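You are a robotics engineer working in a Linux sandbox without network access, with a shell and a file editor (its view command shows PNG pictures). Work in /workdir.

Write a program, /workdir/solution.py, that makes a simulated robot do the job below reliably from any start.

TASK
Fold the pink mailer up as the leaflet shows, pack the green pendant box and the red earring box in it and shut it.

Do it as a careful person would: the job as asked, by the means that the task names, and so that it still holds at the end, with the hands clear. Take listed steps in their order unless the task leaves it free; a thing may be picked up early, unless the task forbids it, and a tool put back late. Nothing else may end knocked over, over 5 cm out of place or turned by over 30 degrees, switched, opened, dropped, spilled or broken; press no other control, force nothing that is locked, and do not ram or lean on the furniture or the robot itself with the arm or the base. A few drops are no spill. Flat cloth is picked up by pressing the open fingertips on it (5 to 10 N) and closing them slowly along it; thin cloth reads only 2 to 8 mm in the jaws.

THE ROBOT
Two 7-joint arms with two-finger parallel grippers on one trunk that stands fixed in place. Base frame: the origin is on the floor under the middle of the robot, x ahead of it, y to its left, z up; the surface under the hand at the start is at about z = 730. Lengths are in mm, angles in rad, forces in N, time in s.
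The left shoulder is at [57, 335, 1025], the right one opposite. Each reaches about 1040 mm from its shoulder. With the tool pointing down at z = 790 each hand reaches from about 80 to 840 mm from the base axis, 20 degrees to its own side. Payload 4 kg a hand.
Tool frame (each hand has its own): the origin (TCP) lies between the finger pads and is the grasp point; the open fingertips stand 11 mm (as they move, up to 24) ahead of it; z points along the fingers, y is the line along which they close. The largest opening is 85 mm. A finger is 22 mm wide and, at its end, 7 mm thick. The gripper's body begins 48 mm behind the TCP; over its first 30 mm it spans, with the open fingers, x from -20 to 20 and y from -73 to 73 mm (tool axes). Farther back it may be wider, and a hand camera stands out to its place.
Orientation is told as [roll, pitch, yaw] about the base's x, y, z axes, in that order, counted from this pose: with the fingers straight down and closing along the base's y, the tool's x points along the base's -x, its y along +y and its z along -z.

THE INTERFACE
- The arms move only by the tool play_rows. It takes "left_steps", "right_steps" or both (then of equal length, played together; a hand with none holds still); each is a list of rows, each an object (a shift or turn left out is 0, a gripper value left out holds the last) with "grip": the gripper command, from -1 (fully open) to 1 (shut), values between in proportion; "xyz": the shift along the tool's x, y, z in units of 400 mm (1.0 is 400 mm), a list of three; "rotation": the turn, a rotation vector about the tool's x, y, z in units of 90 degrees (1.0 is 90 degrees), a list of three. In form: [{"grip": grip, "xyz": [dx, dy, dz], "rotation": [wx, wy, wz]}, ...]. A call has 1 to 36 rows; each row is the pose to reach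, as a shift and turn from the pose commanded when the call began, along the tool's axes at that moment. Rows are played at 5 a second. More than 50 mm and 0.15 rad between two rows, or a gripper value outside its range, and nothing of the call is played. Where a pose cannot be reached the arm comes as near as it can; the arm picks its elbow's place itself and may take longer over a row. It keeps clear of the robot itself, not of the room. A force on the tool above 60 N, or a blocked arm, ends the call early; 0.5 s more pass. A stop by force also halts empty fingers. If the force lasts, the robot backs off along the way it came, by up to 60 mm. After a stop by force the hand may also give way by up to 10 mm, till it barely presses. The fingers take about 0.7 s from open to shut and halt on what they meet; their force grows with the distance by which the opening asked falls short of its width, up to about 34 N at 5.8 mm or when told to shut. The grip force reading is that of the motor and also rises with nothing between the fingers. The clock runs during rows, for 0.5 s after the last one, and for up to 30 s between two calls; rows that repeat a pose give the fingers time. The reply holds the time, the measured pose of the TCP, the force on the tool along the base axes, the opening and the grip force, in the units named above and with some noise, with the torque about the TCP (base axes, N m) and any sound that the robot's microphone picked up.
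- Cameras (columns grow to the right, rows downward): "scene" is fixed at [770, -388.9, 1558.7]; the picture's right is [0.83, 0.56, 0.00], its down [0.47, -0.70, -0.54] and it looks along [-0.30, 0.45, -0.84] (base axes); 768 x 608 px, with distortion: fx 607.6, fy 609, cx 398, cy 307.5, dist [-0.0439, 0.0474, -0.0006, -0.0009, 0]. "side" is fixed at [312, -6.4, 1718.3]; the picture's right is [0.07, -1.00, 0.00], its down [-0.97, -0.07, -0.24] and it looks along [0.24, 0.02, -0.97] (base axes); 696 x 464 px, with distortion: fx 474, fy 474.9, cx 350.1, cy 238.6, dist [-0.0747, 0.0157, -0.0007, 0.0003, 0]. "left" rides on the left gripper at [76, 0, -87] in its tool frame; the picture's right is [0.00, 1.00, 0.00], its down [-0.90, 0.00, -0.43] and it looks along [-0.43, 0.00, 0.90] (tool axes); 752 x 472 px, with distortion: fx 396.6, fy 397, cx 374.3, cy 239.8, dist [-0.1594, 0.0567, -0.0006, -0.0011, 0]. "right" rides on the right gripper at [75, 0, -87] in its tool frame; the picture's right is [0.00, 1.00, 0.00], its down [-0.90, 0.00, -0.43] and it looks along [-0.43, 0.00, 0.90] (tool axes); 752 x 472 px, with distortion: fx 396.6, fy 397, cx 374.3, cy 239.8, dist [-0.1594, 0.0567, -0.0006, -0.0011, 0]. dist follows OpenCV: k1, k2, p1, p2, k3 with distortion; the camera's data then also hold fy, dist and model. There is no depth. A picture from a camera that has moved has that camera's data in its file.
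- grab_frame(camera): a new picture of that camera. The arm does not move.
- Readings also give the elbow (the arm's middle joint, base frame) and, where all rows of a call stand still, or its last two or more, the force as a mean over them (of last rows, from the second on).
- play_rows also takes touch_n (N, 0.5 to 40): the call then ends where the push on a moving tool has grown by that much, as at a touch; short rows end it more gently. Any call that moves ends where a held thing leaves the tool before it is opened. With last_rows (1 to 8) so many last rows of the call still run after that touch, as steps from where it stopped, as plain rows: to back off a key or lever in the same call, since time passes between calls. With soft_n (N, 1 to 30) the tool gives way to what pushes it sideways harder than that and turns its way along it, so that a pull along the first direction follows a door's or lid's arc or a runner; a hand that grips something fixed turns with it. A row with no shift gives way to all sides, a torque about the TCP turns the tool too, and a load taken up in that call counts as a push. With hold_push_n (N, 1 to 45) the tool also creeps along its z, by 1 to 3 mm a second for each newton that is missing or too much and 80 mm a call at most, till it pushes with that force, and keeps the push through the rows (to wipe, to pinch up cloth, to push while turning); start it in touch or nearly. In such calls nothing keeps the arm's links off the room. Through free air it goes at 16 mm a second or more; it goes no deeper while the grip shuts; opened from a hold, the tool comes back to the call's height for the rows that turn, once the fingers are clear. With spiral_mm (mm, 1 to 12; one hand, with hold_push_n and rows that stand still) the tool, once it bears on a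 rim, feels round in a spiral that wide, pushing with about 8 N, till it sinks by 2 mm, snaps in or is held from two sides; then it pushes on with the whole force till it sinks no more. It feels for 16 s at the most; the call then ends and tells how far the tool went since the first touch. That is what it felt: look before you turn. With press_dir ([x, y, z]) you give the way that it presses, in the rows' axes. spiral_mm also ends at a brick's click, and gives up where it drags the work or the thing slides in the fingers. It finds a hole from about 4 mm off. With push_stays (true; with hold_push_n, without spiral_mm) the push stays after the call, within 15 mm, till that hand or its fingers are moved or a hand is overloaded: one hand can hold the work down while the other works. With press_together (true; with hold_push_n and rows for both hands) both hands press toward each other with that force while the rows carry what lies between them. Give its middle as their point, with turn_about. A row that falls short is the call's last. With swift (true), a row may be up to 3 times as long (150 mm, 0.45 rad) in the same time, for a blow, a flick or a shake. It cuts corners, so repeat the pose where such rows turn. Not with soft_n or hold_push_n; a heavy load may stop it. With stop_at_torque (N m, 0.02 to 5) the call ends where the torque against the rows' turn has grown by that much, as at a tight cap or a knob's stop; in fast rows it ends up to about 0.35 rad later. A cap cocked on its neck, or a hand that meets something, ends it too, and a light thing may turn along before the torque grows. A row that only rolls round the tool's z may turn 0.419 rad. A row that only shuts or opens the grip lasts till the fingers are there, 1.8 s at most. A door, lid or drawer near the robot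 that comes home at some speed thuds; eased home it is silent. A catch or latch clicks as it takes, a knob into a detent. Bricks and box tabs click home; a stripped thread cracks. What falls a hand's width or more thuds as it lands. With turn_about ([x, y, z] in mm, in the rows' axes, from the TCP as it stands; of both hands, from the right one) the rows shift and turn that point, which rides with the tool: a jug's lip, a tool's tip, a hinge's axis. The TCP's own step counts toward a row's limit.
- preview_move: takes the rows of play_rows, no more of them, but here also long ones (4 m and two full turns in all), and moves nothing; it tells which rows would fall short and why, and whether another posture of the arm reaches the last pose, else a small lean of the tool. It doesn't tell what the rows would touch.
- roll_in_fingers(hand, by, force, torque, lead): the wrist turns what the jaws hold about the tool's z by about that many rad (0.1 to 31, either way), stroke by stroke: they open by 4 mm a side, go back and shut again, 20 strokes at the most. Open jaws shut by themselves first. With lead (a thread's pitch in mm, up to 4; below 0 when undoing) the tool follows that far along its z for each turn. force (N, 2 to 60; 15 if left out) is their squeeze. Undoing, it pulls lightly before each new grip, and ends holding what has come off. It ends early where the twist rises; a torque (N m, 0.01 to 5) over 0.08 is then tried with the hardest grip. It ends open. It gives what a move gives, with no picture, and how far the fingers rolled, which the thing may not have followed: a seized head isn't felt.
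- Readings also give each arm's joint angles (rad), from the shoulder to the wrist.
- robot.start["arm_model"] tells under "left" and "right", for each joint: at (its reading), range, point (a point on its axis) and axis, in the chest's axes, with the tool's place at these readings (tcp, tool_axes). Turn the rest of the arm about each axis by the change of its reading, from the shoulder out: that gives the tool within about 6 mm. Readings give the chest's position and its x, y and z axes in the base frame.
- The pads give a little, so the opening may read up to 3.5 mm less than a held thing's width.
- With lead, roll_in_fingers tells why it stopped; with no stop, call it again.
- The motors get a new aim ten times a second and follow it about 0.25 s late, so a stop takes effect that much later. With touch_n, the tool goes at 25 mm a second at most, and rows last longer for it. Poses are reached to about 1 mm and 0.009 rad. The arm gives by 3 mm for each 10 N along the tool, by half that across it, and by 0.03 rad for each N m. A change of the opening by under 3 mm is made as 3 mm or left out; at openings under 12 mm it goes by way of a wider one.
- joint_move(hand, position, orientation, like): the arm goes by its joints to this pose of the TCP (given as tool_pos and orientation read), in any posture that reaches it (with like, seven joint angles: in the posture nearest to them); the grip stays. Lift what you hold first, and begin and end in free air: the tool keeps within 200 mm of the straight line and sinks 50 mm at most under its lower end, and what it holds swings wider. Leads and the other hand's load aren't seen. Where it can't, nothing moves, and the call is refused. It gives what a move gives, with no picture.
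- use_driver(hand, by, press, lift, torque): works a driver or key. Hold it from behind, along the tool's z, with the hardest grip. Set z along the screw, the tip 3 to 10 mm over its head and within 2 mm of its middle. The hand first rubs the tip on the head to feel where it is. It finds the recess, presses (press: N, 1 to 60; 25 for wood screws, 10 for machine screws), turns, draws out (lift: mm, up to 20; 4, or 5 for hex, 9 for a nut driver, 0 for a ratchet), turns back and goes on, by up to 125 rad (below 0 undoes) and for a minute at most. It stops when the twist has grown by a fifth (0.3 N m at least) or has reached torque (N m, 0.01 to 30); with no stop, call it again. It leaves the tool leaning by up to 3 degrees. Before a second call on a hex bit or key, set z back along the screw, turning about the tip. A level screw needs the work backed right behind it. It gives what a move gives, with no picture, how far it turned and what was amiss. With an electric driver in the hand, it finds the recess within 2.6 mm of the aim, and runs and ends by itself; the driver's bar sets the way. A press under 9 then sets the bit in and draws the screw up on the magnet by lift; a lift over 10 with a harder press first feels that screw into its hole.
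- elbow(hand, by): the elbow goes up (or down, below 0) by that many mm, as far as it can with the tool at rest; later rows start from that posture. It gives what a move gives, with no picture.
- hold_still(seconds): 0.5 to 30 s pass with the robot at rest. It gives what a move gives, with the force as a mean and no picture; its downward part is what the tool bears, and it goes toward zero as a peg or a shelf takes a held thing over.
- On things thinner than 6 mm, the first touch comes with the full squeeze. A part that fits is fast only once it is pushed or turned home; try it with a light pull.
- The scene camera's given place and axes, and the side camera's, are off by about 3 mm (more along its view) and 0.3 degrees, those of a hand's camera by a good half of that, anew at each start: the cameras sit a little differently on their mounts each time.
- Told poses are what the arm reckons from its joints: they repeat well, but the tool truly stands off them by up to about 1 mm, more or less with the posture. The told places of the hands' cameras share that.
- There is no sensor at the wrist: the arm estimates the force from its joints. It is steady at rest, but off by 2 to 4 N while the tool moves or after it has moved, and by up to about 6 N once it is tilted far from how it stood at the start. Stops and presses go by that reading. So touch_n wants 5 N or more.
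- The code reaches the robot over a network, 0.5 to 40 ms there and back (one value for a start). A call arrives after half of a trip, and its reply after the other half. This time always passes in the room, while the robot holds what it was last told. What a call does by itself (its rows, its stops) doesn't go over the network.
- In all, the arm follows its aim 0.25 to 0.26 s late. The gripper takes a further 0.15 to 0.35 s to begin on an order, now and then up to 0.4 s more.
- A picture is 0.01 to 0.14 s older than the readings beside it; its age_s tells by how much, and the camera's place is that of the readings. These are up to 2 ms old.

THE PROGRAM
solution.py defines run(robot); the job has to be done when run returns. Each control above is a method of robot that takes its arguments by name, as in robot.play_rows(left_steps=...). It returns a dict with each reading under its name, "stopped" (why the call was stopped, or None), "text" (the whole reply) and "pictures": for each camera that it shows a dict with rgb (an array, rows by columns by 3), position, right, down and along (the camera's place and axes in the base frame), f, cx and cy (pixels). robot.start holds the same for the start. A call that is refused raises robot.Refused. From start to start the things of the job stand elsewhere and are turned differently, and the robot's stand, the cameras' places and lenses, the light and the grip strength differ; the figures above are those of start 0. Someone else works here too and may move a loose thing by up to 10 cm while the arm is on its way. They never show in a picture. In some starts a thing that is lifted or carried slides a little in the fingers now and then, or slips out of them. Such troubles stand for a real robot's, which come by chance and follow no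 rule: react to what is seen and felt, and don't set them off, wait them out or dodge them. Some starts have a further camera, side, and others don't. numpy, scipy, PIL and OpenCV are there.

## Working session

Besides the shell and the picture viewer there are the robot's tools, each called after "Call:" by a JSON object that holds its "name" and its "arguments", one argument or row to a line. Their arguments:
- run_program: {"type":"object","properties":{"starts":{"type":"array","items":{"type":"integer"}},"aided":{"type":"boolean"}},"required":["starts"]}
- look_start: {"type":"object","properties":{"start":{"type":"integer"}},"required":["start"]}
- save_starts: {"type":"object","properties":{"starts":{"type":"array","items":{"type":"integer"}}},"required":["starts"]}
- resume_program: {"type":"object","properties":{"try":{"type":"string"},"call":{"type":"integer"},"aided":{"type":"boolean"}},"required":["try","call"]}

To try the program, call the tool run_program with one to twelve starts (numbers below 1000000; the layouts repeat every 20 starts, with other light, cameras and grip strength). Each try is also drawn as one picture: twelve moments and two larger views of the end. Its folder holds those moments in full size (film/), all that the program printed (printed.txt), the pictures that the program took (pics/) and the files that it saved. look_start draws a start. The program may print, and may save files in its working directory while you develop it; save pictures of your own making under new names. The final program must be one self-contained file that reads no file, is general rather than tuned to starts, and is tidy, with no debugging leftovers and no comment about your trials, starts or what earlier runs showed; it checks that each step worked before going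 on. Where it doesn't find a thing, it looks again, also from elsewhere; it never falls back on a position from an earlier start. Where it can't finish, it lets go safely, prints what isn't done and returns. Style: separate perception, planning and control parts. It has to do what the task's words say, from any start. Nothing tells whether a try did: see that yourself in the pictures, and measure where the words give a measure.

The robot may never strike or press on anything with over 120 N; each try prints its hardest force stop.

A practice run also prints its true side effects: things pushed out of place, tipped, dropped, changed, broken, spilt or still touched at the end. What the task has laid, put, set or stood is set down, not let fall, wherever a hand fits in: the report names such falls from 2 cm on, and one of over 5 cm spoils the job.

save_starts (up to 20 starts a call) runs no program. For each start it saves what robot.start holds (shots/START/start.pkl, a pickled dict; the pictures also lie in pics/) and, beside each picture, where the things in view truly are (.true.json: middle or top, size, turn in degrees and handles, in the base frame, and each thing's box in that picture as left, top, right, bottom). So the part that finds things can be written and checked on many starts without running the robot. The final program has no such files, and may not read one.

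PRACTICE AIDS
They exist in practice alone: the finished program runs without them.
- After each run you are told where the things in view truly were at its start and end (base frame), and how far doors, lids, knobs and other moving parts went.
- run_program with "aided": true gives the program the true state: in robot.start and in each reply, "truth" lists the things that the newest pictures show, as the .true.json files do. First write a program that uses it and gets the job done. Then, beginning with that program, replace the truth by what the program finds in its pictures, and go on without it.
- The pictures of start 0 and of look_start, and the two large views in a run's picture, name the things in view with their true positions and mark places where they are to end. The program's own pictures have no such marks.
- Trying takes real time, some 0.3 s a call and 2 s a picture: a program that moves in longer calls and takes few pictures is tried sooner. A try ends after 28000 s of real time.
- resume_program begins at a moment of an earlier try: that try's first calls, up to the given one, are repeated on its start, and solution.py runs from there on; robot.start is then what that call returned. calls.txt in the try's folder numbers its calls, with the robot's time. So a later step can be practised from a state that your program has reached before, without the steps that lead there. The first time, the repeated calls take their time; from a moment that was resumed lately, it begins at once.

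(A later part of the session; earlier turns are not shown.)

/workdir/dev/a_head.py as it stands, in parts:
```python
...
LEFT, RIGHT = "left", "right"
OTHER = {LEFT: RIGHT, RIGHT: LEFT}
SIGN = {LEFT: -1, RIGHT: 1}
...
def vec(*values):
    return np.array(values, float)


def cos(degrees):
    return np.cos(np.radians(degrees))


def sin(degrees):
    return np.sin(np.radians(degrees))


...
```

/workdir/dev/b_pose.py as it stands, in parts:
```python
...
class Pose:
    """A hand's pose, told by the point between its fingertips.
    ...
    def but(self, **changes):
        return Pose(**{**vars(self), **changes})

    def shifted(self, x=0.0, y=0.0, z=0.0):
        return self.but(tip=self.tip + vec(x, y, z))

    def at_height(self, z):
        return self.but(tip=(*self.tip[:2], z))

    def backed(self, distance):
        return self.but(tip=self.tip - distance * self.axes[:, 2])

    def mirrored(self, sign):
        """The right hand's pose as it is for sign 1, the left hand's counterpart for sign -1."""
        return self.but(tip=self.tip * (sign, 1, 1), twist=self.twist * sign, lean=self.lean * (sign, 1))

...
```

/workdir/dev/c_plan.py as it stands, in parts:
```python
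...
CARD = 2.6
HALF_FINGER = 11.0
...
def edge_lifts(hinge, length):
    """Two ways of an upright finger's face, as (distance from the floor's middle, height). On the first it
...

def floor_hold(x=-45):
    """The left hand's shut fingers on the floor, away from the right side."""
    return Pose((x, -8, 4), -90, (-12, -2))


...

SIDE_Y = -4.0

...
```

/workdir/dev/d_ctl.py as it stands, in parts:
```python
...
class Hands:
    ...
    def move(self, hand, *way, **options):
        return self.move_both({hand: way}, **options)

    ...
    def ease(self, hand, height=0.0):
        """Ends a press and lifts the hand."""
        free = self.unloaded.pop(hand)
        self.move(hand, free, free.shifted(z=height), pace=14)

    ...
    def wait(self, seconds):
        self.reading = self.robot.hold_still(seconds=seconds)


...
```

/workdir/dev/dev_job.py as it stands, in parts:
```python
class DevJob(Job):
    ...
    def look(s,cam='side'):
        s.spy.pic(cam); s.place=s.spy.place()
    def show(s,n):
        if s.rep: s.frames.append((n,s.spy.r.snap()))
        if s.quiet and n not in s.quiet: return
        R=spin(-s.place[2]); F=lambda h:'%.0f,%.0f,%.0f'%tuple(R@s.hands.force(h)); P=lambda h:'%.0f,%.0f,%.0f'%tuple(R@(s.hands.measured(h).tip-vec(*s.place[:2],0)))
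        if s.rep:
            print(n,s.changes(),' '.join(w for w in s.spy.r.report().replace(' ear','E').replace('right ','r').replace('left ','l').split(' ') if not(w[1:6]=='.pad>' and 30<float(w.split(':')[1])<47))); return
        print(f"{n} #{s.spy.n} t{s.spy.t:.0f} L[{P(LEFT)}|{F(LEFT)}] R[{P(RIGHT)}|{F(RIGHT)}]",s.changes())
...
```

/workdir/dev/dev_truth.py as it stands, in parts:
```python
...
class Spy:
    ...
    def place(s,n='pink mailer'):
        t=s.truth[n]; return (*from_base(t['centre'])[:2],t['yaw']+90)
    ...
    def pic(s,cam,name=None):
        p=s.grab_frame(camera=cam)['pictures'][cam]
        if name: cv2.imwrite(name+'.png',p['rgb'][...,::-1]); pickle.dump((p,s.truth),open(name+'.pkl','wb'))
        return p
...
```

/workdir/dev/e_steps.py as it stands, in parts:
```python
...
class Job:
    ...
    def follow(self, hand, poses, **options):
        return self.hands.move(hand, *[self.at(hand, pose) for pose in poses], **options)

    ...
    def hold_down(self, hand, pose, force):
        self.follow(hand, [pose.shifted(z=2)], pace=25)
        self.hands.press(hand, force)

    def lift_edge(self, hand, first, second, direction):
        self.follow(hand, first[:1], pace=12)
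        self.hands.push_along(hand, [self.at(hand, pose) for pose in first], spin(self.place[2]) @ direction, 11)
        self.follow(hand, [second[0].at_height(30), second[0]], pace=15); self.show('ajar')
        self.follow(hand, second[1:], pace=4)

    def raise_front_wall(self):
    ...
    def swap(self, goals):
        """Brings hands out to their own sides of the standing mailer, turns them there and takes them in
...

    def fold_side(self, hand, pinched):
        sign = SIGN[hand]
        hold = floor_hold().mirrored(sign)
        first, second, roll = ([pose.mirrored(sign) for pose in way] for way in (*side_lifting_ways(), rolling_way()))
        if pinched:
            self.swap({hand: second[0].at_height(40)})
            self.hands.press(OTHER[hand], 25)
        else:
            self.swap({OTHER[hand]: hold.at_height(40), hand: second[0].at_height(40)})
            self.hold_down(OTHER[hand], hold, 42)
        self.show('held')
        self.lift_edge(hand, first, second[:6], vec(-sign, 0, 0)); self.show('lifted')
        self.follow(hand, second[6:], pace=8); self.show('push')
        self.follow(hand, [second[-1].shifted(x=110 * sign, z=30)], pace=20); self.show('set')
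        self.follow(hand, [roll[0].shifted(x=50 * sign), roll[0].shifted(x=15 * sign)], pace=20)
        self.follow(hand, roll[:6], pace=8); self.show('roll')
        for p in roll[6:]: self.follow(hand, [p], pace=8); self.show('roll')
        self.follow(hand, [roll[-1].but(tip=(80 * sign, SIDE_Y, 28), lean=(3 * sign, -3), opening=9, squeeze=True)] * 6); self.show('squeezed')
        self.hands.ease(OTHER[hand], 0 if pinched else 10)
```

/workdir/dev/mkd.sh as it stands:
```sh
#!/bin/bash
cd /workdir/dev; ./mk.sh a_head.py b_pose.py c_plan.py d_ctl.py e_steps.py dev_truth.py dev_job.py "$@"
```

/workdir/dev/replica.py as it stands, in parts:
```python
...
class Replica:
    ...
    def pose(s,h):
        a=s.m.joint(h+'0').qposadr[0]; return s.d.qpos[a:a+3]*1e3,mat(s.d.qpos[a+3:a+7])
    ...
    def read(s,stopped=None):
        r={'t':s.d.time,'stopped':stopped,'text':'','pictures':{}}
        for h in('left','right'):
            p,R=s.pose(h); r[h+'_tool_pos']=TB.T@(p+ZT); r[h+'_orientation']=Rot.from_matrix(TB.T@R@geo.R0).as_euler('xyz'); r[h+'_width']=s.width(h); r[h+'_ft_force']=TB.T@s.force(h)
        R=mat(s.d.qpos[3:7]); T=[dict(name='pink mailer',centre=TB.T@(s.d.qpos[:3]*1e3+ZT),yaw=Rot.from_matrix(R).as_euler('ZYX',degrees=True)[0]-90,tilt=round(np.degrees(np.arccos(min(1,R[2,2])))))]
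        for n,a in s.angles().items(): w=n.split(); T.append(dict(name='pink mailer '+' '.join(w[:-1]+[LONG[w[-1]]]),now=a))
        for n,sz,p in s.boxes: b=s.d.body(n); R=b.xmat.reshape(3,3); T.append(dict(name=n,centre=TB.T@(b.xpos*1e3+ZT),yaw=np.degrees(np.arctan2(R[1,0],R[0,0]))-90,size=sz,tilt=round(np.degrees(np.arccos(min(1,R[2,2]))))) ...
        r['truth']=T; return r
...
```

```bash
cd /workdir/runs; for n in 027 029 030 031 032; do echo "== $n"; awk '/^def run/{f=1} f' ${n}_start18/solution.py; cat ${n}_start18/printed.txt | cut -c1-130 | head -24; done
```

```text
== 027
def run(robot):
    j=DevJob(robot); h=j.hands; j.look(); j.spy.pic('left'); j.spy.pic('scene'); j.look(); j.show('start')
    M=lambda way:[p.mirrored(-1) for p in way]
    def face(x,z,lean=0):
        return Pose((x+11*cos(lean),0,z-11*sin(lean)),-90,(lean,0))
    first,second=(M(w) for w in side_lifting_ways())
    j.lift_edge(LEFT,first,second[:6],vec(1,0,0)); j.show('lifted')
    arc=lambda a:face(83+104*cos(a),104*sin(a))
    j.follow(LEFT,M([face(183,47)]+[arc(a) for a in(36,48,60,72,84,93)]),pace=7); h.wait(3); j.show('arc')
    j.follow(LEFT,M([arc(75),face(190,100,10),face(180,35,15)]),pace=16); j.show('out')
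    for way in(((140,33,15),),((110,45,10),(86,55)),((85,77),),((79,77),),((75,73),),((72,68),),((69,62),),((67,55),)):
        j.follow(LEFT,M([face(*q) for q in way]),pace=6); j.show(way[-1])
    h.wait(5); j.show('held')
    j.follow(LEFT,M([face(68,70),face(90,85),face(150,100)]),pace=12); j.show('free')
start #4 t215 L[-236,-1,41|2,1,0] R[46,-8,5|1,-1,40] back=74 front=77 LFE=86 RBE=83 RFE=86 |-128 401 0 w0,0
ajar #8 t222 L[-236,-1,0|2,0,0] R[46,-8,5|1,-1,40] LI=6 |-128 401 0 w0,0
lifted #9 t226 L[-209,0,33|-3,-1,1] R[46,-8,5|1,-1,41] LBE=86 LI=34 LT=14 |-127 401 0 w0,0
arc #11 t235 L[-89,0,105|2,-1,0] R[46,-8,5|1,-1,41] LI=49 LO=70 LT=11 |-127 401 0 w0,0
out #12 t238 L[-190,-0,33|2,1,-0] R[46,-8,5|1,-1,40] LI=26 LO=36 LT=1 |-127 401 0 w0,0
(140, 33, 15) #13 t240 L[-151,-0,31|1,-1,0] R[46,-8,5|1,-1,41] LI=28 LO=43 |-127 401 0 w0,0
(86, 55) #14 t244 L[-97,0,55|0,0,-0] R[46,-8,5|1,-1,41] LBE=89 LFE=89 LI=26 LO=88 |-127 401 0 w0,0
(85, 77) #15 t245 L[-96,-0,77|1,1,-1] R[46,-8,5|2,-2,42]  |-127 401 0 w0,0
(79, 77) #16 t246 L[-91,-0,77|-1,2,1] R[46,-8,5|1,-1,41] LBE=95 LFE=96 LO=92 LT=3 |-127 401 0 w0,0
(75, 73) #17 t246 L[-87,0,75|-3,1,6] R[46,-8,5|1,-1,40] LBE=107 LFE=111 LO=95 LT=5 |-127 401 0 w0,0
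(72, 68) #18 t247 L[-83,-0,72|-3,2,13] R[46,-8,5|1,-1,40] back=73 front=76 LBE=126 LFE=135 LO=98 |-127 401 0 w0,0
(69, 62) #19 t248 L[-78,0,71|0,-4,23] R[46,-8,5|1,-1,40] back=71 front=73 LBE=143 LFE=149 LO=103 |-127 401 0 w0,0
(67, 55) #20 t249 L[-74,0,70|1,-7,38] R[46,-8,5|0,-1,40] back=68 front=70 LBE=149 LFE=151 LO=106 LT=4 |-127 401 0 w0,0
held #21 t254 L[-70,1,68|9,-7,33] R[46,-8,5|0,-0,40] back=58 front=60 LBE=144 LFE=147 LO=111 LT=-4 |-128 401 0 w0,0
free #22 t257 L[-161,-1,99|1,1,0] R[46,-8,5|1,-1,41] back=60 front=68 LBE=88 LFE=88 LO=62 LT=-0 |-128 401 0 w0,0
== 029
def run(robot):
    j=DevJob(robot); h=j.hands; j.look(); j.spy.pic('left'); j.spy.pic('scene'); j.look(); j.show('start')
    M=lambda way:[p.mirrored(-1) for p in way]
    def clamp(lo,lean,w=2.6,out=3.0,push=0):
        return Pose((83+(65.2-push)*cos(lo)+out*sin(lean),-4,1.3+(65.2-push)*sin(lo)+out*cos(lean)),0,(lean,-2),w,w<3)
    ready=clamp(38,26,50,out=12)
    j.follow(LEFT,M([Pose((215,0,60),-90,(15,0)),Pose((215,0,140),-90,(15,0)),ready.backed(85),ready]),pace=20); j.show('ready')
    j.follow(LEFT,M([clamp(50,18,24,6),clamp(65,10,20,4),clamp(80,10,16)]),pace=7); j.show('up')
    j.follow(LEFT,M([clamp(80,10)]*6)); j.show('clamped')
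    for lo,lean in((65,6),(50,2),(35,-2),(20,-8),(10,-14)):
        j.follow(LEFT,M([clamp(lo,lean)]),pace=5); j.show(lo)
    h.wait(4); j.show('held')
    j.follow(LEFT,M([clamp(30,-14),clamp(50,-14),clamp(65,-14)]),pace=7); j.show('back')
    j.follow(LEFT,M([clamp(65,-14,50,8)]*5+[clamp(65,-14,50,80)]),pace=15); j.show('free')
start #4 t238 L[-191,-0,33|2,1,-0] R[45,-8,5|1,-1,40] back=74 front=77 LBE=86 LFE=86 LI=26 LO=36 LT=1 RBE=83 RFE=86 |-127 401 0 w0
ready #5 t244 L[-140,-5,52|3,3,1] R[45,-8,5|1,-1,40]  |-127 401 0 w50,0
up #6 t246 L[-95,-4,68|-0,1,-1] R[45,-8,5|1,-1,41] LI=18 LO=75 LT=-0 |-127 401 0 w16,0
clamped #7 t252 L[-95,-4,68|-0,3,-0] R[45,-8,5|1,-1,41] LI=6 LO=80 LT=-5 |-127 401 0 w3,0
65 #8 t254 L[-111,-4,63|1,1,2] R[45,-8,5|1,-1,41] LI=15 LO=67 LT=4 |-127 401 0 w4,0
50 #9 t255 L[-126,-4,55|0,0,3] R[45,-8,5|1,-1,41] LI=26 LO=52 LT=10 |-127 401 0 w4,0
35 #10 t256 L[-138,-4,43|-1,-1,3] R[45,-8,5|1,-1,40] LI=36 LO=37 LT=19 |-127 401 0 w5,0
20 #11 t257 L[-147,-4,27|-4,0,5] R[45,-8,5|1,-1,41] LI=37 LO=21 LT=40 |-127 401 0 w5,0
10 #12 t258 L[-150,-4,16|-3,0,4] R[45,-8,5|1,-1,41] LO=11 LT=56 |-127 401 0 w5,0
held #13 t263 L[-150,-4,16|-3,1,4] R[45,-8,5|1,-1,40]  |-127 401 0 w5,0
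back #14 t266 L[-112,-4,64|-1,1,4] R[45,-8,5|1,-1,40] LI=13 LO=65 LT=28 |-127 401 0 w3,0
free #15 t268 L[-92,-4,138|1,0,1] R[45,-8,5|1,-1,40] LI=21 LT=30 |-127 401 0 w50,0
== 030
def run(robot):
    j=DevJob(robot); h=j.hands; j.look(); j.spy.pic('left'); j.spy.pic('scene'); j.look(); j.show('start')
    h.aim[LEFT]=h.aim[LEFT].but(squeeze=True)
    M=lambda way:[p.mirrored(-1) for p in way]
    def clamp(lo,lean,w=2.6,out=3.0,push=0):
        return Pose((83+(65.2-push)*cos(lo)+out*sin(lean),-4,1.3+(65.2-push)*sin(lo)+out*cos(lean)),0,(lean,-2),w,w<3)
    j.follow(LEFT,M([clamp(65,6),clamp(50,0,push=2),clamp(35,-8,push=5)]),pace=6); j.show(35)
    j.follow(LEFT,M([clamp(22,-18,push=9)]),pace=6); j.show(22)
    j.follow(LEFT,M([clamp(16,-27,push=11)]),pace=6); j.show(16)
    h.wait(4); j.show('held')
    j.follow(LEFT,M([clamp(30,-27,push=2),clamp(45,-24),clamp(60,-20)]),pace=7); j.show('back')
    j.follow(LEFT,M([clamp(60,-20,60,8)]*2+[clamp(60,-10,60,70),Pose((175,-4,125),0,(25,-3),60)]),pace=15); j.show('free')
    roll=M([straddle(a,b) for a,b in(((135,92),(175,50)),((105,84),(145,42)),((72,80),(110,36)),((50,66),(90,32)),((42,52),(87,30)),((46,42),(87,29)),((55,34),(86,28)),((64,30),(86,28)))])
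    j.follow(LEFT,[roll[0]],pace=20); j.show('ready')
    for p in roll[1:]: j.follow(LEFT,[p],pace=8); j.show('roll')
    P=lambda z,w,sq=False:Pose((-80,-4,z),0,(-3,-3),w,sq)
    j.follow(LEFT,[P(28,9,True)]*3); j.show('squeezed'); h.wait(3); j.show('held')
    j.follow(LEFT,[P(28,40)]*2); j.show('open')
start #4 t252 L[-96,-4,68|-0,3,-0] R[45,-8,4|1,-1,41] back=74 front=77 LBE=86 LFE=87 LI=6 LO=80 LT=-5 RBE=83 RFE=86 |-127 401 0 w3
35 #5 t255 L[-138,-4,43|-8,1,11] R[45,-8,4|1,-1,41] LI=35 LO=38 LT=26 |-127 401 1 w5,0
  #6 play_rows: stopped in row 3 (left hand): the held thing left the tool; the commanded pose is now the measured o 
22 #6 t256 L[-144,-4,29|1,-2,1] R[45,-8,5|3,-1,5] LI=15 LO=23 LT=72 |-127 400 0 w4,0
16 #7 t257 L[-138,-3,25|-7,0,17] R[46,-7,5|2,0,3] LFE=88 LI=13 LO=18 LT=86 |-120 401 0 w4,0
held #8 t262 L[-137,-3,24|-6,1,17] R[46,-8,5|2,0,3] front=78 |-119 401 0 w4,0
back #9 t264 L[-115,-3,60|1,1,-2] R[45,-8,6|1,0,3] LFE=86 LI=11 LO=55 LT=45 |-122 401 0 tilt1 w3,0
free #10 t268 L[-175,-3,125|2,1,-0] R[45,-8,5|1,0,3] LI=16 |-121 401 0 w60,0
ready #11 t270 L[-155,-3,71|4,2,-2] R[45,-8,5|1,0,3] LO=39 |-121 401 0 w58,0
roll #12 t271 L[-125,-4,63|1,2,-1] R[45,-8,5|1,0,3] LI=25 LO=42 LT=59 |-121 401 0 w58,0
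roll #13 t273 L[-91,-3,58|2,2,-0] R[45,-8,5|1,0,3] LI=28 LO=60 LT=68 |-121 401 0 w58,0
roll #14 t274 L[-69,-3,51|5,4,6] R[45,-8,5|1,0,3] LBE=113 LI=34 LO=76 LT=70 |-121 401 0 w53,0
roll #15 t275 L[-59,-3,49|6,-0,17] R[45,-8,5|1,0,3] back=87 LBE=157 LFE=89 LI=47 LO=89 LT=59 |-121 401 0 w53,0
roll #16 t276 L[-57,-3,50|7,-5,38] R[46,-8,5|1,0,4] back=91 LBE=165 LFE=95 LI=68 LO=91 LT=40 |-121 401 0 w48,0
roll #17 t277 L[-56,-3,53|12,-6,51] R[46,-8,5|0,1,2] LFE=98 LI=71 LT=37 |-121 401 0 w44,0
  #18 play_rows: stopped in row 1 (left hand): the force on the tool passed its limit at 62 N (the readings are from  
roll #18 t278 L[-56,-1,57|1,0,7] R[46,-8,5|2,-1,4]  |-120 401 -1 w40,0
  #19 play_rows: stopped in row 3 (left hand): the force on the tool passed its limit at 72 N (the readings are from  
squeezed #19 t279 L[-57,1,59|-3,1,5] R[46,-8,5|1,1,4] LI=73 LT=35 |-120 402 -1 w37,0
held #20 t283 L[-58,1,59|-4,0,5] R[46,-8,5|1,0,4] LBE=163 LI=80 LT=29 |-120 402 -1 w36,0
open #21 t284 L[-83,-3,32|-5,4,11] R[46,-8,5|1,1,2] back=81 front=77 LBE=130 LFE=89 LI=63 LO=88 LT=45 RBE=77 RFE=60 |-141 400 -1 w
== 031
def run(robot):
    j=DevJob(robot); h=j.hands; j.look(); j.spy.pic('left'); j.spy.pic('scene'); j.look()
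    h.aim[LEFT]=h.aim[LEFT].but(squeeze=True)
    h.move(RIGHT,h.aim[RIGHT]); j.show('start0')
    if h.force(RIGHT)[2]<20: h.move(RIGHT,h.aim[RIGHT].shifted(z=2)); h.press(RIGHT,42)
    else: h.unloaded[RIGHT]=h.aim[RIGHT]
    j.show('start')
    M=lambda way:[p.mirrored(-1) for p in way]
    def clamp(lo,lean,w=2.6,out=3.0,push=0):
        return Pose((83+(65.2-push)*cos(lo)+out*sin(lean),-4,1.3+(65.2-push)*sin(lo)+out*cos(lean)),0,(lean,-2),w,w<3)
    j.follow(LEFT,M([clamp(65,6),clamp(50,0,push=2),clamp(35,-8,push=5),clamp(22,-18,push=9),clamp(16,-27,push=11)]),pace=6); j.show(16)
    h.wait(5); j.show('held')
    j.follow(LEFT,M([clamp(30,-27,push=2),clamp(45,-24),clamp(55,-22)]),pace=7); j.show('back')
    j.follow(LEFT,M([clamp(55,-22,60,8),clamp(55,-10,60,70),Pose((175,-4,125),0,(30,-3),45)]),pace=15); j.show('free')
    roll=M([straddle(a,b) for a,b in(((150,88),(173,49)),((100,84),(122,44)),((78,92),(100,52)),((60,92),(84.5,54)),((42,78),(84.5,46)),((42,52),(84.5,36)),((48,36),(84.5,30)),((60,28),(84.5,28)))])
    j.follow(LEFT,[roll[0]],pace=20); j.show('ready')
    for p in roll[1:]: j.follow(LEFT,[p],pace=8); j.show('roll')
    P=lambda z,w,sq=False:Pose((-79.6,-4,z),0,(0,-3),w,sq)
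    j.follow(LEFT,[P(28,9,True)]*2); j.show('squeezed'); h.wait(3); j.show('held')
    j.follow(LEFT,[P(28,40)]*2); j.show('open')
start0 #5 t253 L[-96,-4,68|-0,3,-0] R[45,-8,4|1,-1,41] back=74 front=77 LBE=86 LFE=87 LI=6 LO=80 LT=-5 RBE=83 RFE=86 |-127 401 1 w
start #5 t253 L[-96,-4,68|-0,3,-0] R[45,-8,4|1,-1,41]  |-127 401 1 w3,0
  #6 play_rows: stopped in row 14 (left hand): the held thing left the tool; the commanded pose is now the measured  
16 #8 t258 L[-140,-2,25|-11,1,15] R[45,-7,5|3,-3,5] front=80 LO=19 LT=93 |-122 400 0 w4,0
held #9 t264 L[-139,-2,25|-10,1,17] R[46,-7,5|3,-3,5]  |-122 400 -1 w3,0
back #10 t266 L[-119,-3,56|2,-0,0] R[44,-7,5|1,-1,4] LI=8 LO=52 LT=52 |-123 400 0 w3,0
free #11 t270 L[-175,-3,124|4,1,0] R[44,-7,5|0,-0,4] LI=15 |-123 400 0 w45,0
ready #12 t272 L[-161,-4,68|2,3,-1] R[44,-7,5|0,-0,4] LO=40 |-123 400 0 w45,0
roll #13 t274 L[-110,-4,62|2,4,-1] R[44,-7,5|0,-0,4] LI=23 LO=47 LT=63 |-123 400 0 w45,0
roll #14 t275 L[-88,-3,70|1,2,-2] R[44,-7,5|0,-0,4] LI=21 LO=69 LT=54 |-123 400 0 w45,0
roll #15 t276 L[-72,-4,72|1,1,-3] R[45,-7,5|1,-1,5] LBE=88 LFE=88 LO=85 |-123 400 0 w45,0
roll #16 t277 L[-63,-3,60|2,2,-1] R[45,-7,5|1,-0,5] LI=23 LT=64 |-123 400 0 w53,0
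roll #17 t279 L[-62,-4,43|2,0,2] R[45,-7,5|0,-0,4] LI=56 LO=87 |-123 400 0 w46,0
roll #18 t280 L[-65,-4,33|3,-0,3] R[45,-7,5|0,-0,4] LI=85 LT=58 |-123 400 0 w37,0
roll #19 t282 L[-69,-3,30|7,0,8] R[44,-7,5|-0,-1,4] LI=104 LO=89 LT=52 |-124 400 0 w27,0
squeezed #20 t282 L[-78,-3,28|4,3,4] R[44,-7,5|-1,-0,4] LBE=90 LFE=90 LI=117 |-128 400 0 w17,0
held #21 t286 L[-79,-3,28|3,3,4] R[44,-7,5|-1,-0,4] back=76 LI=118 LT=54 |-128 400 0 w14,0
open #22 t287 L[-79,-3,27|2,3,1] R[44,-7,5|-1,-0,4] LI=106 LT=49 |-128 400 0 w41,0
== 032
def run(robot):
    j=DevJob(robot); h=j.hands; j.look(); j.spy.pic('left'); j.spy.pic('scene'); j.look(); j.show('start')
    M=lambda way:[p.mirrored(-1) for p in way]
    top=lambda z,w:Pose((82,0,z),-270,(0,-3),w)
    j.follow(RIGHT,[Pose((45,-8,100),-270,(12,-2)),top(100,78).shifted(y=-4),top(70,78)]); j.show('over')
    j.follow(RIGHT,[top(61,78)],pace=4); j.show('touch')
    for z,w in((58,67),(55,56),(52,46)):
        j.follow(RIGHT,[top(z,w)],pace=4); j.show(w)
    roll=M([straddle(a,b) for a,b in(((150,88),(173,49)),((100,84),(122,44)),((78,92),(100,52)),((60,92),(84.5,54)),((42,78),(84.5,46)),((42,52),(84.5,36)),((48,36),(84.5,30)),((60,28),(84.5,28)))])
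    j.follow(LEFT,roll[:4],pace=8); j.show('roll')
    for p in roll[4:]: j.follow(LEFT,[p],pace=8); j.show('roll')
    P=lambda z,w,sq=False:Pose((-79.6,-4,z),0,(0,-3),w,sq)
    j.follow(LEFT,[P(28,9,True)]*2); j.show('squeezed'); h.wait(3); j.show('held')
    j.follow(LEFT,[P(28,40)]*2); j.show('open')
    j.follow(RIGHT,[top(64,46),top(90,46)],pace=8); j.show('off')
start #4 t272 L[-165,-3,68|2,3,-1] R[40,-6,5|0,-0,4] back=74 front=79 LBE=86 LFE=86 LI=15 LO=40 LT=52 RBE=83 RFE=86 |-123 400 0 w4
over #5 t273 L[-165,-3,68|2,3,-2] R[83,-0,68|0,0,4] front=76 |-123 400 0 w45,78
touch #6 t274 L[-165,-3,68|3,3,-2] R[82,1,64|1,0,9] front=84 |-123 400 0 w45,80
67 #7 t277 L[-165,-3,68|3,3,-2] R[82,0,61|0,1,10] back=85 front=90 lid=-2 RFE=89 |-123 400 0 w45,69
56 #8 t283 L[-165,-3,68|3,3,-2] R[81,1,59|-0,0,11] back=89 front=92 lid=-5 RBE=85 RW=-2 |-123 400 0 w45,58
46 #9 t284 L[-165,-3,68|3,3,-2] R[81,1,57|0,1,13] back=90 LFE=88 lid=-6 |-123 400 0 w45,47
roll #10 t287 L[-73,-4,72|0,4,-2] R[81,0,56|0,0,13] LBE=89 LFE=90 LI=21 LO=89 LT=54 |-123 400 0 w45,47
roll #11 t289 L[-64,-4,61|1,2,-3] R[81,0,56|0,0,12] LI=22 LT=61 |-123 400 0 w54,47
roll #12 t290 L[-63,-4,43|2,2,0] R[81,0,56|-1,0,12] LI=38 LT=80 |-123 400 0 w46,47
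roll #13 t292 L[-66,-5,32|2,1,2] R[81,0,56|-1,0,12] LT=98 |-123 400 0 w37,47
roll #14 t293 L[-72,-4,27|3,0,2] R[81,0,56|-1,0,12] LI=59 |-123 400 0 w25,47
squeezed #15 t294 L[-77,-4,29|4,3,4] R[80,1,56|-2,0,12] LI=81 LT=85 RFE=86 |-124 400 -1 w19,47
held #16 t298 L[-78,-4,29|3,2,4] R[80,1,56|-2,0,12] LI=84 LT=84 |-124 400 -1 w18,47
open #17 t299 L[-79,-4,27|2,2,2] R[80,1,56|-1,0,12] LI=71 |-124 400 -1 w40,47
off #18 t300 L[-79,-4,27|2,2,2] R[83,-1,88|-1,-0,0] back=84 front=87 LI=69 lid=-1 RBE=81 RFE=82 |-127 400 -1 w40,44
```

```bash
cd /workdir/dev; python3 - <<'E'
s=open('c_plan.py').read()
i=s.index('SIDE_Y = -4.0')
s=s[:i]+'''SIDE_HINGE, SIDE, SIDE_Y = 83.0, 65.2, -4.0


def side_lifting_ways():
    """The right hand's ways that take up the flat side's end and then raise the whole side."""
    def face(x, z):
        return Pose((x + HALF_FINGER, 0, z), -90)
    first, second = ([face(*point) for point in way] for way in edge_lifts(152, 65))
    arc = [face(SIDE_HINGE + 104 * cos(angle), 104 * sin(angle)) for angle in (36, 48, 60, 72, 84, 93)]
    return first, second, [face(183, 47)] + arc, [arc[3], face(190, 100), face(204, 140).but(lean=(15, 0))]


def strip_clamp(outer, lean, opening=CARD, out=3.0, push=0.0):
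    """The right hand over the narrow top strip, with the outer wall raised that far."""
    x, z = vec(SIDE_HINGE, CARD / 2) + (SIDE - push) * vec(cos(outer), sin(outer)) + out * vec(sin(lean), cos(lean))
    return Pose((x, SIDE_Y, z), 0, (lean, -2), opening, squeeze=opening == CARD)


def straddle(inner, outer):
    """The right hand with its pads' ends at these two points (x, z)."""
    across = vec(*inner) - vec(*outer)
    x, z = (vec(*inner) + vec(*outer)) / 2
    return Pose((x, SIDE_Y, z), 0, (np.degrees(np.arctan2(across[1], -across[0])), -3), np.linalg.norm(across))


def rolling_way():
    """The right hand's way from outside the half-raised side until its fingers hang on both sides of it."""
    return [straddle(inner, outer) for inner, outer in (
        ((150, 88), (173, 49)), ((100, 84), (122, 44)), ((78, 92), (100, 52)), ((60, 92), (84.5, 54)),
        ((42, 78), (84.5, 46)), ((42, 52), (84.5, 36)), ((48, 36), (84.5, 30)), ((52, 22), (84.3, 22)),
        ((52, 10), (84.3, 10)))]


def side_squeeze(opening, height=10.0):
    """The right hand round the rolled side, with its outer pad flat on the outer wall."""
    return Pose((84.3 - opening / 2, SIDE_Y, height), 0, (0, -3), opening, squeeze=opening < 10)


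def side_top(opening, height):
    """The right hand over the right side's top."""
    return Pose((82 if opening else 79, 0, height), -270, (0, -3), opening)
'''
s=s.replace('''def floor_hold(x=-45):
    """The left hand's shut fingers on the floor, away from the right side."""
    return Pose((x, -8, 4), -90, (-12, -2))''','''def floor_hold(x=-45):
    """The left hand's shut fingers on the floor, leaning away from the right side."""
    return Pose((x, -8, 4), -90, (np.interp(x, (-45, -36), (-12, -14)), -2))''')
open('c_plan.py','w').write(s)
s=open('e_steps.py').read()
i=s.index('    def fold_side')
s=s[:i]+'''    def sided(self, hand, poses, **options):
        """Follows poses that are told for the right hand, or their mirror image with the left."""
        return self.follow(hand, [pose.mirrored(SIGN[hand]) for pose in poses], **options)

    def raise_side(self, hand):
        sign = SIGN[hand]
        first, second, arc, leave = side_lifting_ways()
        self.lift_edge(hand, *([pose.mirrored(sign) for pose in way] for way in (first, second)), vec(-sign, 0, 0)); self.show('lifted')
        self.sided(hand, arc, pace=7)
        self.hands.wait(3); self.show('arc')
        self.sided(hand, leave, pace=16); self.show('raised')

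    def crease_strip(self, hand):
        ready = strip_clamp(38, 26, 50, out=12)
        self.sided(hand, [ready.backed(85), ready], pace=20); self.show('ready')
        self.sided(hand, [strip_clamp(50, 18, 24, 6), strip_clamp(65, 10, 20, 4), strip_clamp(80, 10, 16)], pace=7)
        self.sided(hand, [strip_clamp(80, 10)] * 2); self.show('clamped')
        self.sided(hand, [strip_clamp(outer, lean, push=push) for outer, lean, push in
                          ((65, 6, 0), (50, 0, 2), (35, -8, 5), (22, -18, 9), (16, -27, 11))], pace=6)
        self.hands.wait(5); self.show('creased')
        self.sided(hand, [strip_clamp(30, -27, push=2), strip_clamp(45, -24), strip_clamp(55, -22)], pace=7)
        self.sided(hand, [strip_clamp(55, -22, 60, 8), strip_clamp(55, -10, 60, 70), Pose((175, SIDE_Y, 125), 0, (30, -3), 45)], pace=15)
        self.show('free')

    def steady_far_side(self, hand, folded):
        """Bears on the other side's top. Loose ears there are drawn together, which sets the walls upright."""
        opening = 0 if folded else 78
        self.hands.ease(hand, 95)
        self.sided(hand, [side_top(opening, 100), side_top(opening, 70)], pace=30)
        self.hands.unloaded[hand] = self.hands.aim[hand]
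        way = [(0, 58)] if folded else [(78, 61), (67, 58), (56, 55), (46, 52)]
        self.sided(hand, [side_top(*step) for step in way], pace=4)
        self.hands.unloaded[hand] = self.hands.aim[hand].at_height(70); self.show('steady')

    def roll_side(self, hand):
        way = rolling_way()
        self.sided(hand, way[:1], pace=20)
        self.sided(hand, way[1:4], pace=8); self.show('roll')
        self.sided(hand, way[4:7], pace=8); self.show('roll')
        self.sided(hand, way[7:], pace=8); self.show('roll')
        self.sided(hand, [side_squeeze(opening) for opening in (24, 18, 12, 9.4, 9.4)]); self.show('squeezed')
        self.sided(hand, [side_squeeze(9.4, -10)] * 3, pace=3); self.show('dragged')
        self.sided(hand, [side_squeeze(9.4, 7), side_squeeze(9.4, 7).but(opening=30, squeeze=False)], pace=8)
        top = Pose((75, SIDE_Y, 74), 0, (0, -3))
        self.sided(hand, [side_squeeze(9.4, 85).but(opening=30, squeeze=False), top.at_height(85), top], pace=25); self.show('over')
        self.sided(hand, [top.at_height(54)] * 3, pace=4); self.show('home')
        self.sided(hand, [top, top.at_height(100)], pace=14)

    def fold_side(self, hand, second):
        holder, sign = OTHER[hand], SIGN[hand]
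        hold = floor_hold(-36 if second else -45).mirrored(sign)
        start = side_lifting_ways()[1][0].at_height(40).mirrored(sign)
        self.swap({holder: hold.at_height(40), hand: start} if second else {hand: start})
        self.hold_down(holder, hold, 42); self.show('held')
        self.raise_side(hand)
        self.crease_strip(hand); self.look()
        self.steady_far_side(holder, second)
        self.roll_side(hand)
        self.hands.ease(holder, 30); self.look(); self.show('side done')
'''
open('e_steps.py','w').write(s)
E
cat > t7.py <<'E'
def run(robot):
    j=DevJob(robot); h=j.hands; j.spy.pic('left'); j.spy.pic('scene'); j.look(); j.show('start')
    h.move(RIGHT,h.aim[RIGHT].shifted(z=12))
    hold=floor_hold().mirrored(-1); j.hold_down(RIGHT,hold,42)
    j.raise_side(LEFT); j.crease_strip(LEFT); j.look(); j.steady_far_side(RIGHT,False); j.roll_side(LEFT); h.ease(RIGHT,30); j.look(); j.show('left done')
    j.fold_side(RIGHT,True); j.spy.pic('scene'); j.show('end')
E
./mkd.sh t7.py
```

```text
ok
```

Call:
{"name": "resume_program", "arguments": {
  "try": "021_start18",
  "call": 85,
  "aided": true
}}

```text
start 18: the program ran to its end; ended at 382 s after 77 calls; force stops 4, the hardest at 72 N; side effects: none; picture: runs/042_start18/film.png
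truly, at the start (base frame, mm): pink mailer middle [426.0, 125.0, 731.0], turned -84.0 degrees; green pendant box middle [702.0, -121.0, 740.0], turned -113.0 degrees; pink mailer inside top [430.0, 125.0, 733.0], turned -84.0 degrees; red earring box middle [562.0, -76.0, 741.0], turned -82.0 degrees; pink mailer left back ear middle [500.0, 237.0, 731.0], turned to 0.0 degrees (shut 90.0, open 0.0); pink mailer back wall middle [512.0, 134.0, 731.0], turned to -0.0 degrees (shut 90.0, open 0.0); pink mailer left lid wing middle [586.0, 238.0, 731.0], turned to 0.0 degrees (shut 90.0, open 0.0); pink mailer left outer wall middle [414.0, 240.0, 731.0], turned to -0.0 degrees (shut 90.0, open 0.0); pink mailer left wall top middle [410.0, 276.0, 731.0], turned to 0.0 degrees (shut 90.0, open 0.0); pink mailer lid middle [596.0, 143.0, 731.0], turned to -0.0 degrees (shut 90.0, open 0.0); pink mailer left inner wall middle [406.0, 311.0, 731.0], turned to 0.0 degrees (shut 90.0, open 0.0); folded teal t-shirt middle [515.0, -252.0, 760.0], turned -89.0 degrees; pink mailer left front ear middle [330.0, 219.0, 731.0], turned to -0.0 degrees (shut 90.0, open 0.0); pink mailer right back ear middle [521.0, 31.0, 731.0], turned to 0.0 degrees (shut 90.0, open 0.0); pink mailer tuck flap middle [677.0, 151.0, 731.0], turned to -0.0 degrees (shut 90.0, open 0.0); pink mailer front wall middle [340.0, 116.0, 731.0], turned to 0.0 degrees (shut 90.0, open 0.0)
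truly, at the end (base frame, mm): pink mailer middle [418.0, 192.0, 731.0], turned -97.0 degrees; green pendant box middle [702.0, -121.0, 740.0], turned -113.0 degrees; pink mailer inside top [422.0, 192.0, 733.0], turned -97.0 degrees; red earring box middle [562.0, -76.0, 741.0], turned -82.0 degrees; pink mailer right inner wall middle [400.0, 55.0, 795.0], turned to 23.7 degrees (shut 90.0, open 0.0); pink mailer lid middle [496.0, 182.0, 846.0], turned to -0.5 degrees (shut 90.0, open 0.0); pink mailer right wall top middle [399.0, 49.0, 760.0], turned to 54.7 degrees (shut 90.0, open 0.0); pink mailer front wall middle [360.0, 200.0, 763.0], turned to 83.4 degrees (shut 90.0, open 0.0); pink mailer right lid wing middle [484.0, 87.0, 846.0], turned to -1.0 degrees (shut 90.0, open 0.0); pink mailer right front ear middle [373.0, 116.0, 765.0], turned to 85.9 degrees (shut 90.0, open 0.0); pink mailer back wall middle [478.0, 184.0, 763.0], turned to 77.8 degrees (shut 90.0, open 0.0); pink mailer right back ear middle [444.0, 102.0, 767.0], turned to 74.7 degrees (shut 90.0, open 0.0); pink mailer right outer wall middle [403.0, 80.0, 744.0], turned to 22.7 degrees (shut 90.0, open 0.0); pink mailer tuck flap middle [514.0, 180.0, 925.0], turned to 0.2 degrees (shut 90.0, open 0.0); pink mailer left front ear middle [394.0, 278.0, 765.0], turned to 85.0 degrees (shut 90.0, open 0.0); pink mailer left back ear middle [465.0, 269.0, 767.0], turned to 85.2 degrees (shut 90.0, open 0.0)
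truly, parts that move: pink mailer left back ear turns from 90 (shut) to 0 (open) degrees: 0 at the start, -9.2 to 146.4 on the way, 85.2 at the end; pink mailer back wall turns from 90 (shut) to 0 (open) degrees: -0 at the start, -0.1 to 140.7 on the way, 77.8 at the end; pink mailer left lid wing turns from 90 (shut) to 0 (open) degrees: 0 at the start, 0 to 0.2 on the way, 0.1 at the end; pink mailer left outer wall turns from 90 (shut) to 0 (open) degrees: -0 at the start, -0.2 to 0.4 on the way, 0.2 at the end; pink mailer left wall top turns from 90 (shut) to 0 (open) degrees: 0 at the start, 0 to 0 on the way, 0 at the end; pink mailer lid turns from 90 (shut) to 0 (open) degrees: -0 at the start, -10.2 to 1.3 on the way, -0.5 at the end; pink mailer left inner wall turns from 90 (shut) to 0 (open) degrees: 0 at the start, 0 to 0.2 on the way, 0.2 at the end; pink mailer left front ear turns from 90 (shut) to 0 (open) degrees: -0 at the start, -16.5 to 148.9 on the way, 85 at the end
,2,57|0,1,11] back=89 front=92 lid=-6 RBE=85 |-95 402 1 w45,48
roll #30 t280 L[-71,-4,71|2,1,-2] R[81,1,57|1,1,12]  |-95 402 1 w45,48
roll #31 t282 L[-65,-4,31|2,3,-2] R[81,1,56|0,1,12] LBE=87 LFE=88 |-95 403 1 w37,48
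roll #32 t284 L[-67,-4,9|3,1,-0] R[81,1,56|1,1,12]  |-95 403 1 w33,48
squeezed #33 t286 L[-79,-4,9|1,2,1] R[81,1,56|0,1,12] LBE=90 LFE=90 |-95 403 1 w3,48
dragged #34 t288 L[-79,-3,3|-3,-2,35] R[81,-1,55|-0,-1,8] back=92 lid=-10 |-95 403 1 w3,48
over #36 t292 L[-74,-4,72|3,1,1] R[81,1,55|-1,2,8] back=90 LBE=86 LFE=86 lid=-8 |-95 403 1 w0,48
home #37 t293 L[-74,-4,53|1,1,1] R[81,1,56|-1,2,9] LFE=85 |-95 403 1 w0,48
  #39 play_rows: stopped in row 3 (right hand): the held thing left the tool; the commanded pose is now the measured  
left done #41 t297 L[-76,-4,99|1,1,0] R[81,-0,100|0,0,0] back=81 front=85 lid=-1 RBE=83 |-95 403 1 w0,45
held #45 t309 L[-36,-8,5|2,1,40] R[236,-0,40|-1,-0,-0] front=84 |-95 403 1 w0,0
ajar #49 t318 L[-37,-8,5|2,2,40] R[236,-0,0|-3,0,0] RI=6 |-95 403 1 w0,0
lifted #50 t321 L[-37,-8,5|1,2,41] R[210,0,32|4,2,3] RI=33 RT=13 |-95 403 1 w0,0
arc #52 t330 L[-37,-8,5|1,2,40] R[89,-0,104|0,0,1] RI=53 RO=68 RT=12 |-96 403 1 w0,0
raised #53 t333 L[-37,-8,5|1,2,41] R[216,-0,141|0,-1,0] RI=28 RT=1 |-96 403 1 w0,0
ready #54 t337 L[-37,-8,5|2,2,40] R[140,-5,52|1,-1,-1] RO=34 |-96 403 1 w0,50
clamped #56 t341 L[-37,-8,5|1,2,40] R[96,-4,68|1,1,1] back=80 RBE=87 RI=6 RO=79 RT=-5 |-96 403 1 w0,3
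creased #58 t350 L[-37,-8,5|0,2,40] R[143,-4,24|12,-3,12] RBE=83 RO=17 RT=94 |-96 403 1 w0,3
free #60 t356 L[-37,-8,5|0,2,40] R[176,-4,125|0,-1,2] RI=18 RO=54 RT=50 |-96 403 1 w0,44
steady #64 t361 L[-79,-0,58|1,2,-1] R[176,-4,124|0,-1,2] RO=37 |-96 403 1 w0,44
roll #66 t366 L[-79,-0,58|0,2,-2] R[72,-4,73|-0,-0,2] back=78 RI=24 RO=42 RT=57 |-142 408 -2 w0,45
roll #67 t368 L[-79,-0,58|1,2,-1] R[66,-5,33|-1,0,2] back=80 RBE=68 RI=36 RO=15 RT=85 |-170 415 -7 w0,39
roll #68 t370 L[-79,-0,58|1,2,-1] R[69,-4,11|2,-1,5] back=78 RBE=75 RO=0 RT=99 |-192 418 -7 w0,32
squeezed #69 t372 L[-79,-0,58|1,2,-1] R[80,-5,10|-1,-1,0] RI=27 RO=15 RT=69 |-192 418 -7 w0,0
dragged #70 t374 L[-79,-0,58|1,2,-1] R[80,-5,0|5,-4,20] RI=30 RT=72 |-192 418 -7 w0,0
over #72 t378 L[-79,0,58|1,2,-1] R[75,-5,74|-1,-1,-0] RI=24 RO=23 RT=55 |-192 418 -7 w0,0
home #73 t380 L[-79,0,58|1,2,-1] R[75,-4,54|-0,-1,1]  |-192 418 -7 w0,0
side done #76 t382 L[19,-14,100|2,1,1] R[173,2,100|-1,1,-2]  |-192 418 -7 w0,0
end #77 t382 L[19,-14,100|2,1,1] R[173,2,100|-1,1,-2]  |-192 418 -7 w0,0
```

```bash
cd /workdir; head -24 runs/042_start18/printed.txt | cut -c1-170
```

```text
start #3 t215 L[-236,-1,41|2,1,0] R[46,-8,5|1,-1,40] back=74 front=77 LFE=86 RBE=83 RFE=86 |-128 401 0 w0,0
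  #6 play_rows: stopped in row 4 (right hand): the force on the tool passed its limit at 67 N (the readings are from 
  #7 play_rows: stopped in row 6 (right hand): the force on the tool passed its limit at 72 N (the readings are from 
  #8 play_rows: stopped in row 6 (right hand): the force on the tool passed its limit at 70 N (the readings are from 
  #9 play_rows: stopped in row 6 (right hand): the force on the tool passed its limit at 67 N (the readings are from 
ajar #13 t230 L[-236,-0,0|1,1,3] R[45,-5,5|2,0,3] back=73 LBE=85 |-95 403 1 w0,0
lifted #14 t234 L[-207,-0,31|2,0,0] R[45,-5,5|2,-0,4]  |-95 403 1 w0,0
arc #16 t243 L[-88,-0,103|0,1,-0] R[44,-5,5|2,-0,3]  |-96 403 1 w0,0
raised #17 t246 L[-214,-1,140|1,2,-0] R[44,-5,5|2,-0,3]  |-96 403 1 w0,0
ready #18 t250 L[-138,-4,51|1,2,0] R[44,-5,5|1,-0,3]  |-96 403 1 w50,0
clamped #20 t253 L[-95,-4,68|1,2,1] R[44,-5,5|1,-0,3]  |-96 403 1 w0,0
creased #22 t262 L[-133,-4,19|2,-1,1] R[44,-5,5|0,-0,3]  |-96 403 1 w0,0
free #24 t269 L[-174,-5,124|2,1,-1] R[44,-5,5|0,-0,3]  |-96 403 1 w45,0
steady #28 t275 L[-206,-3,124|3,1,-1] R[81,2,57|0,1,11] back=89 front=92 lid=-6 RBE=85 |-95 402 1 w45,48
roll #30 t280 L[-71,-4,71|2,1,-2] R[81,1,57|1,1,12]  |-95 402 1 w45,48
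roll #31 t282 L[-65,-4,31|2,3,-2] R[81,1,56|0,1,12] LBE=87 LFE=88 |-95 403 1 w37,48
roll #32 t284 L[-67,-4,9|3,1,-0] R[81,1,56|1,1,12]  |-95 403 1 w33,48
squeezed #33 t286 L[-79,-4,9|1,2,1] R[81,1,56|0,1,12] LBE=90 LFE=90 |-95 403 1 w3,48
dragged #34 t288 L[-79,-3,3|-3,-2,35] R[81,-1,55|-0,-1,8] back=92 lid=-10 |-95 403 1 w3,48
over #36 t292 L[-74,-4,72|3,1,1] R[81,1,55|-1,2,8] back=90 LBE=86 LFE=86 lid=-8 |-95 403 1 w0,48
home #37 t293 L[-74,-4,53|1,1,1] R[81,1,56|-1,2,9] LFE=85 |-95 403 1 w0,48
  #39 play_rows: stopped in row 3 (right hand): the held thing left the tool; the commanded pose is now the measured  
left done #41 t297 L[-76,-4,99|1,1,0] R[81,-0,100|0,0,0] back=81 front=85 lid=-1 RBE=83 |-95 403 1 w0,45
held #45 t309 L[-36,-8,5|2,1,40] R[236,-0,40|-1,-0,-0] front=84 |-95 403 1 w0,0
```

```bash
cd /workdir/dev
cat > t8.py <<'E'
def run(robot):
    j=DevJob(robot); j.quiet=('held','ajar','done'); j.place=j.spy.place(); j.raise_front_wall()
E
./mkd.sh t8.py
```

```text
ok
```

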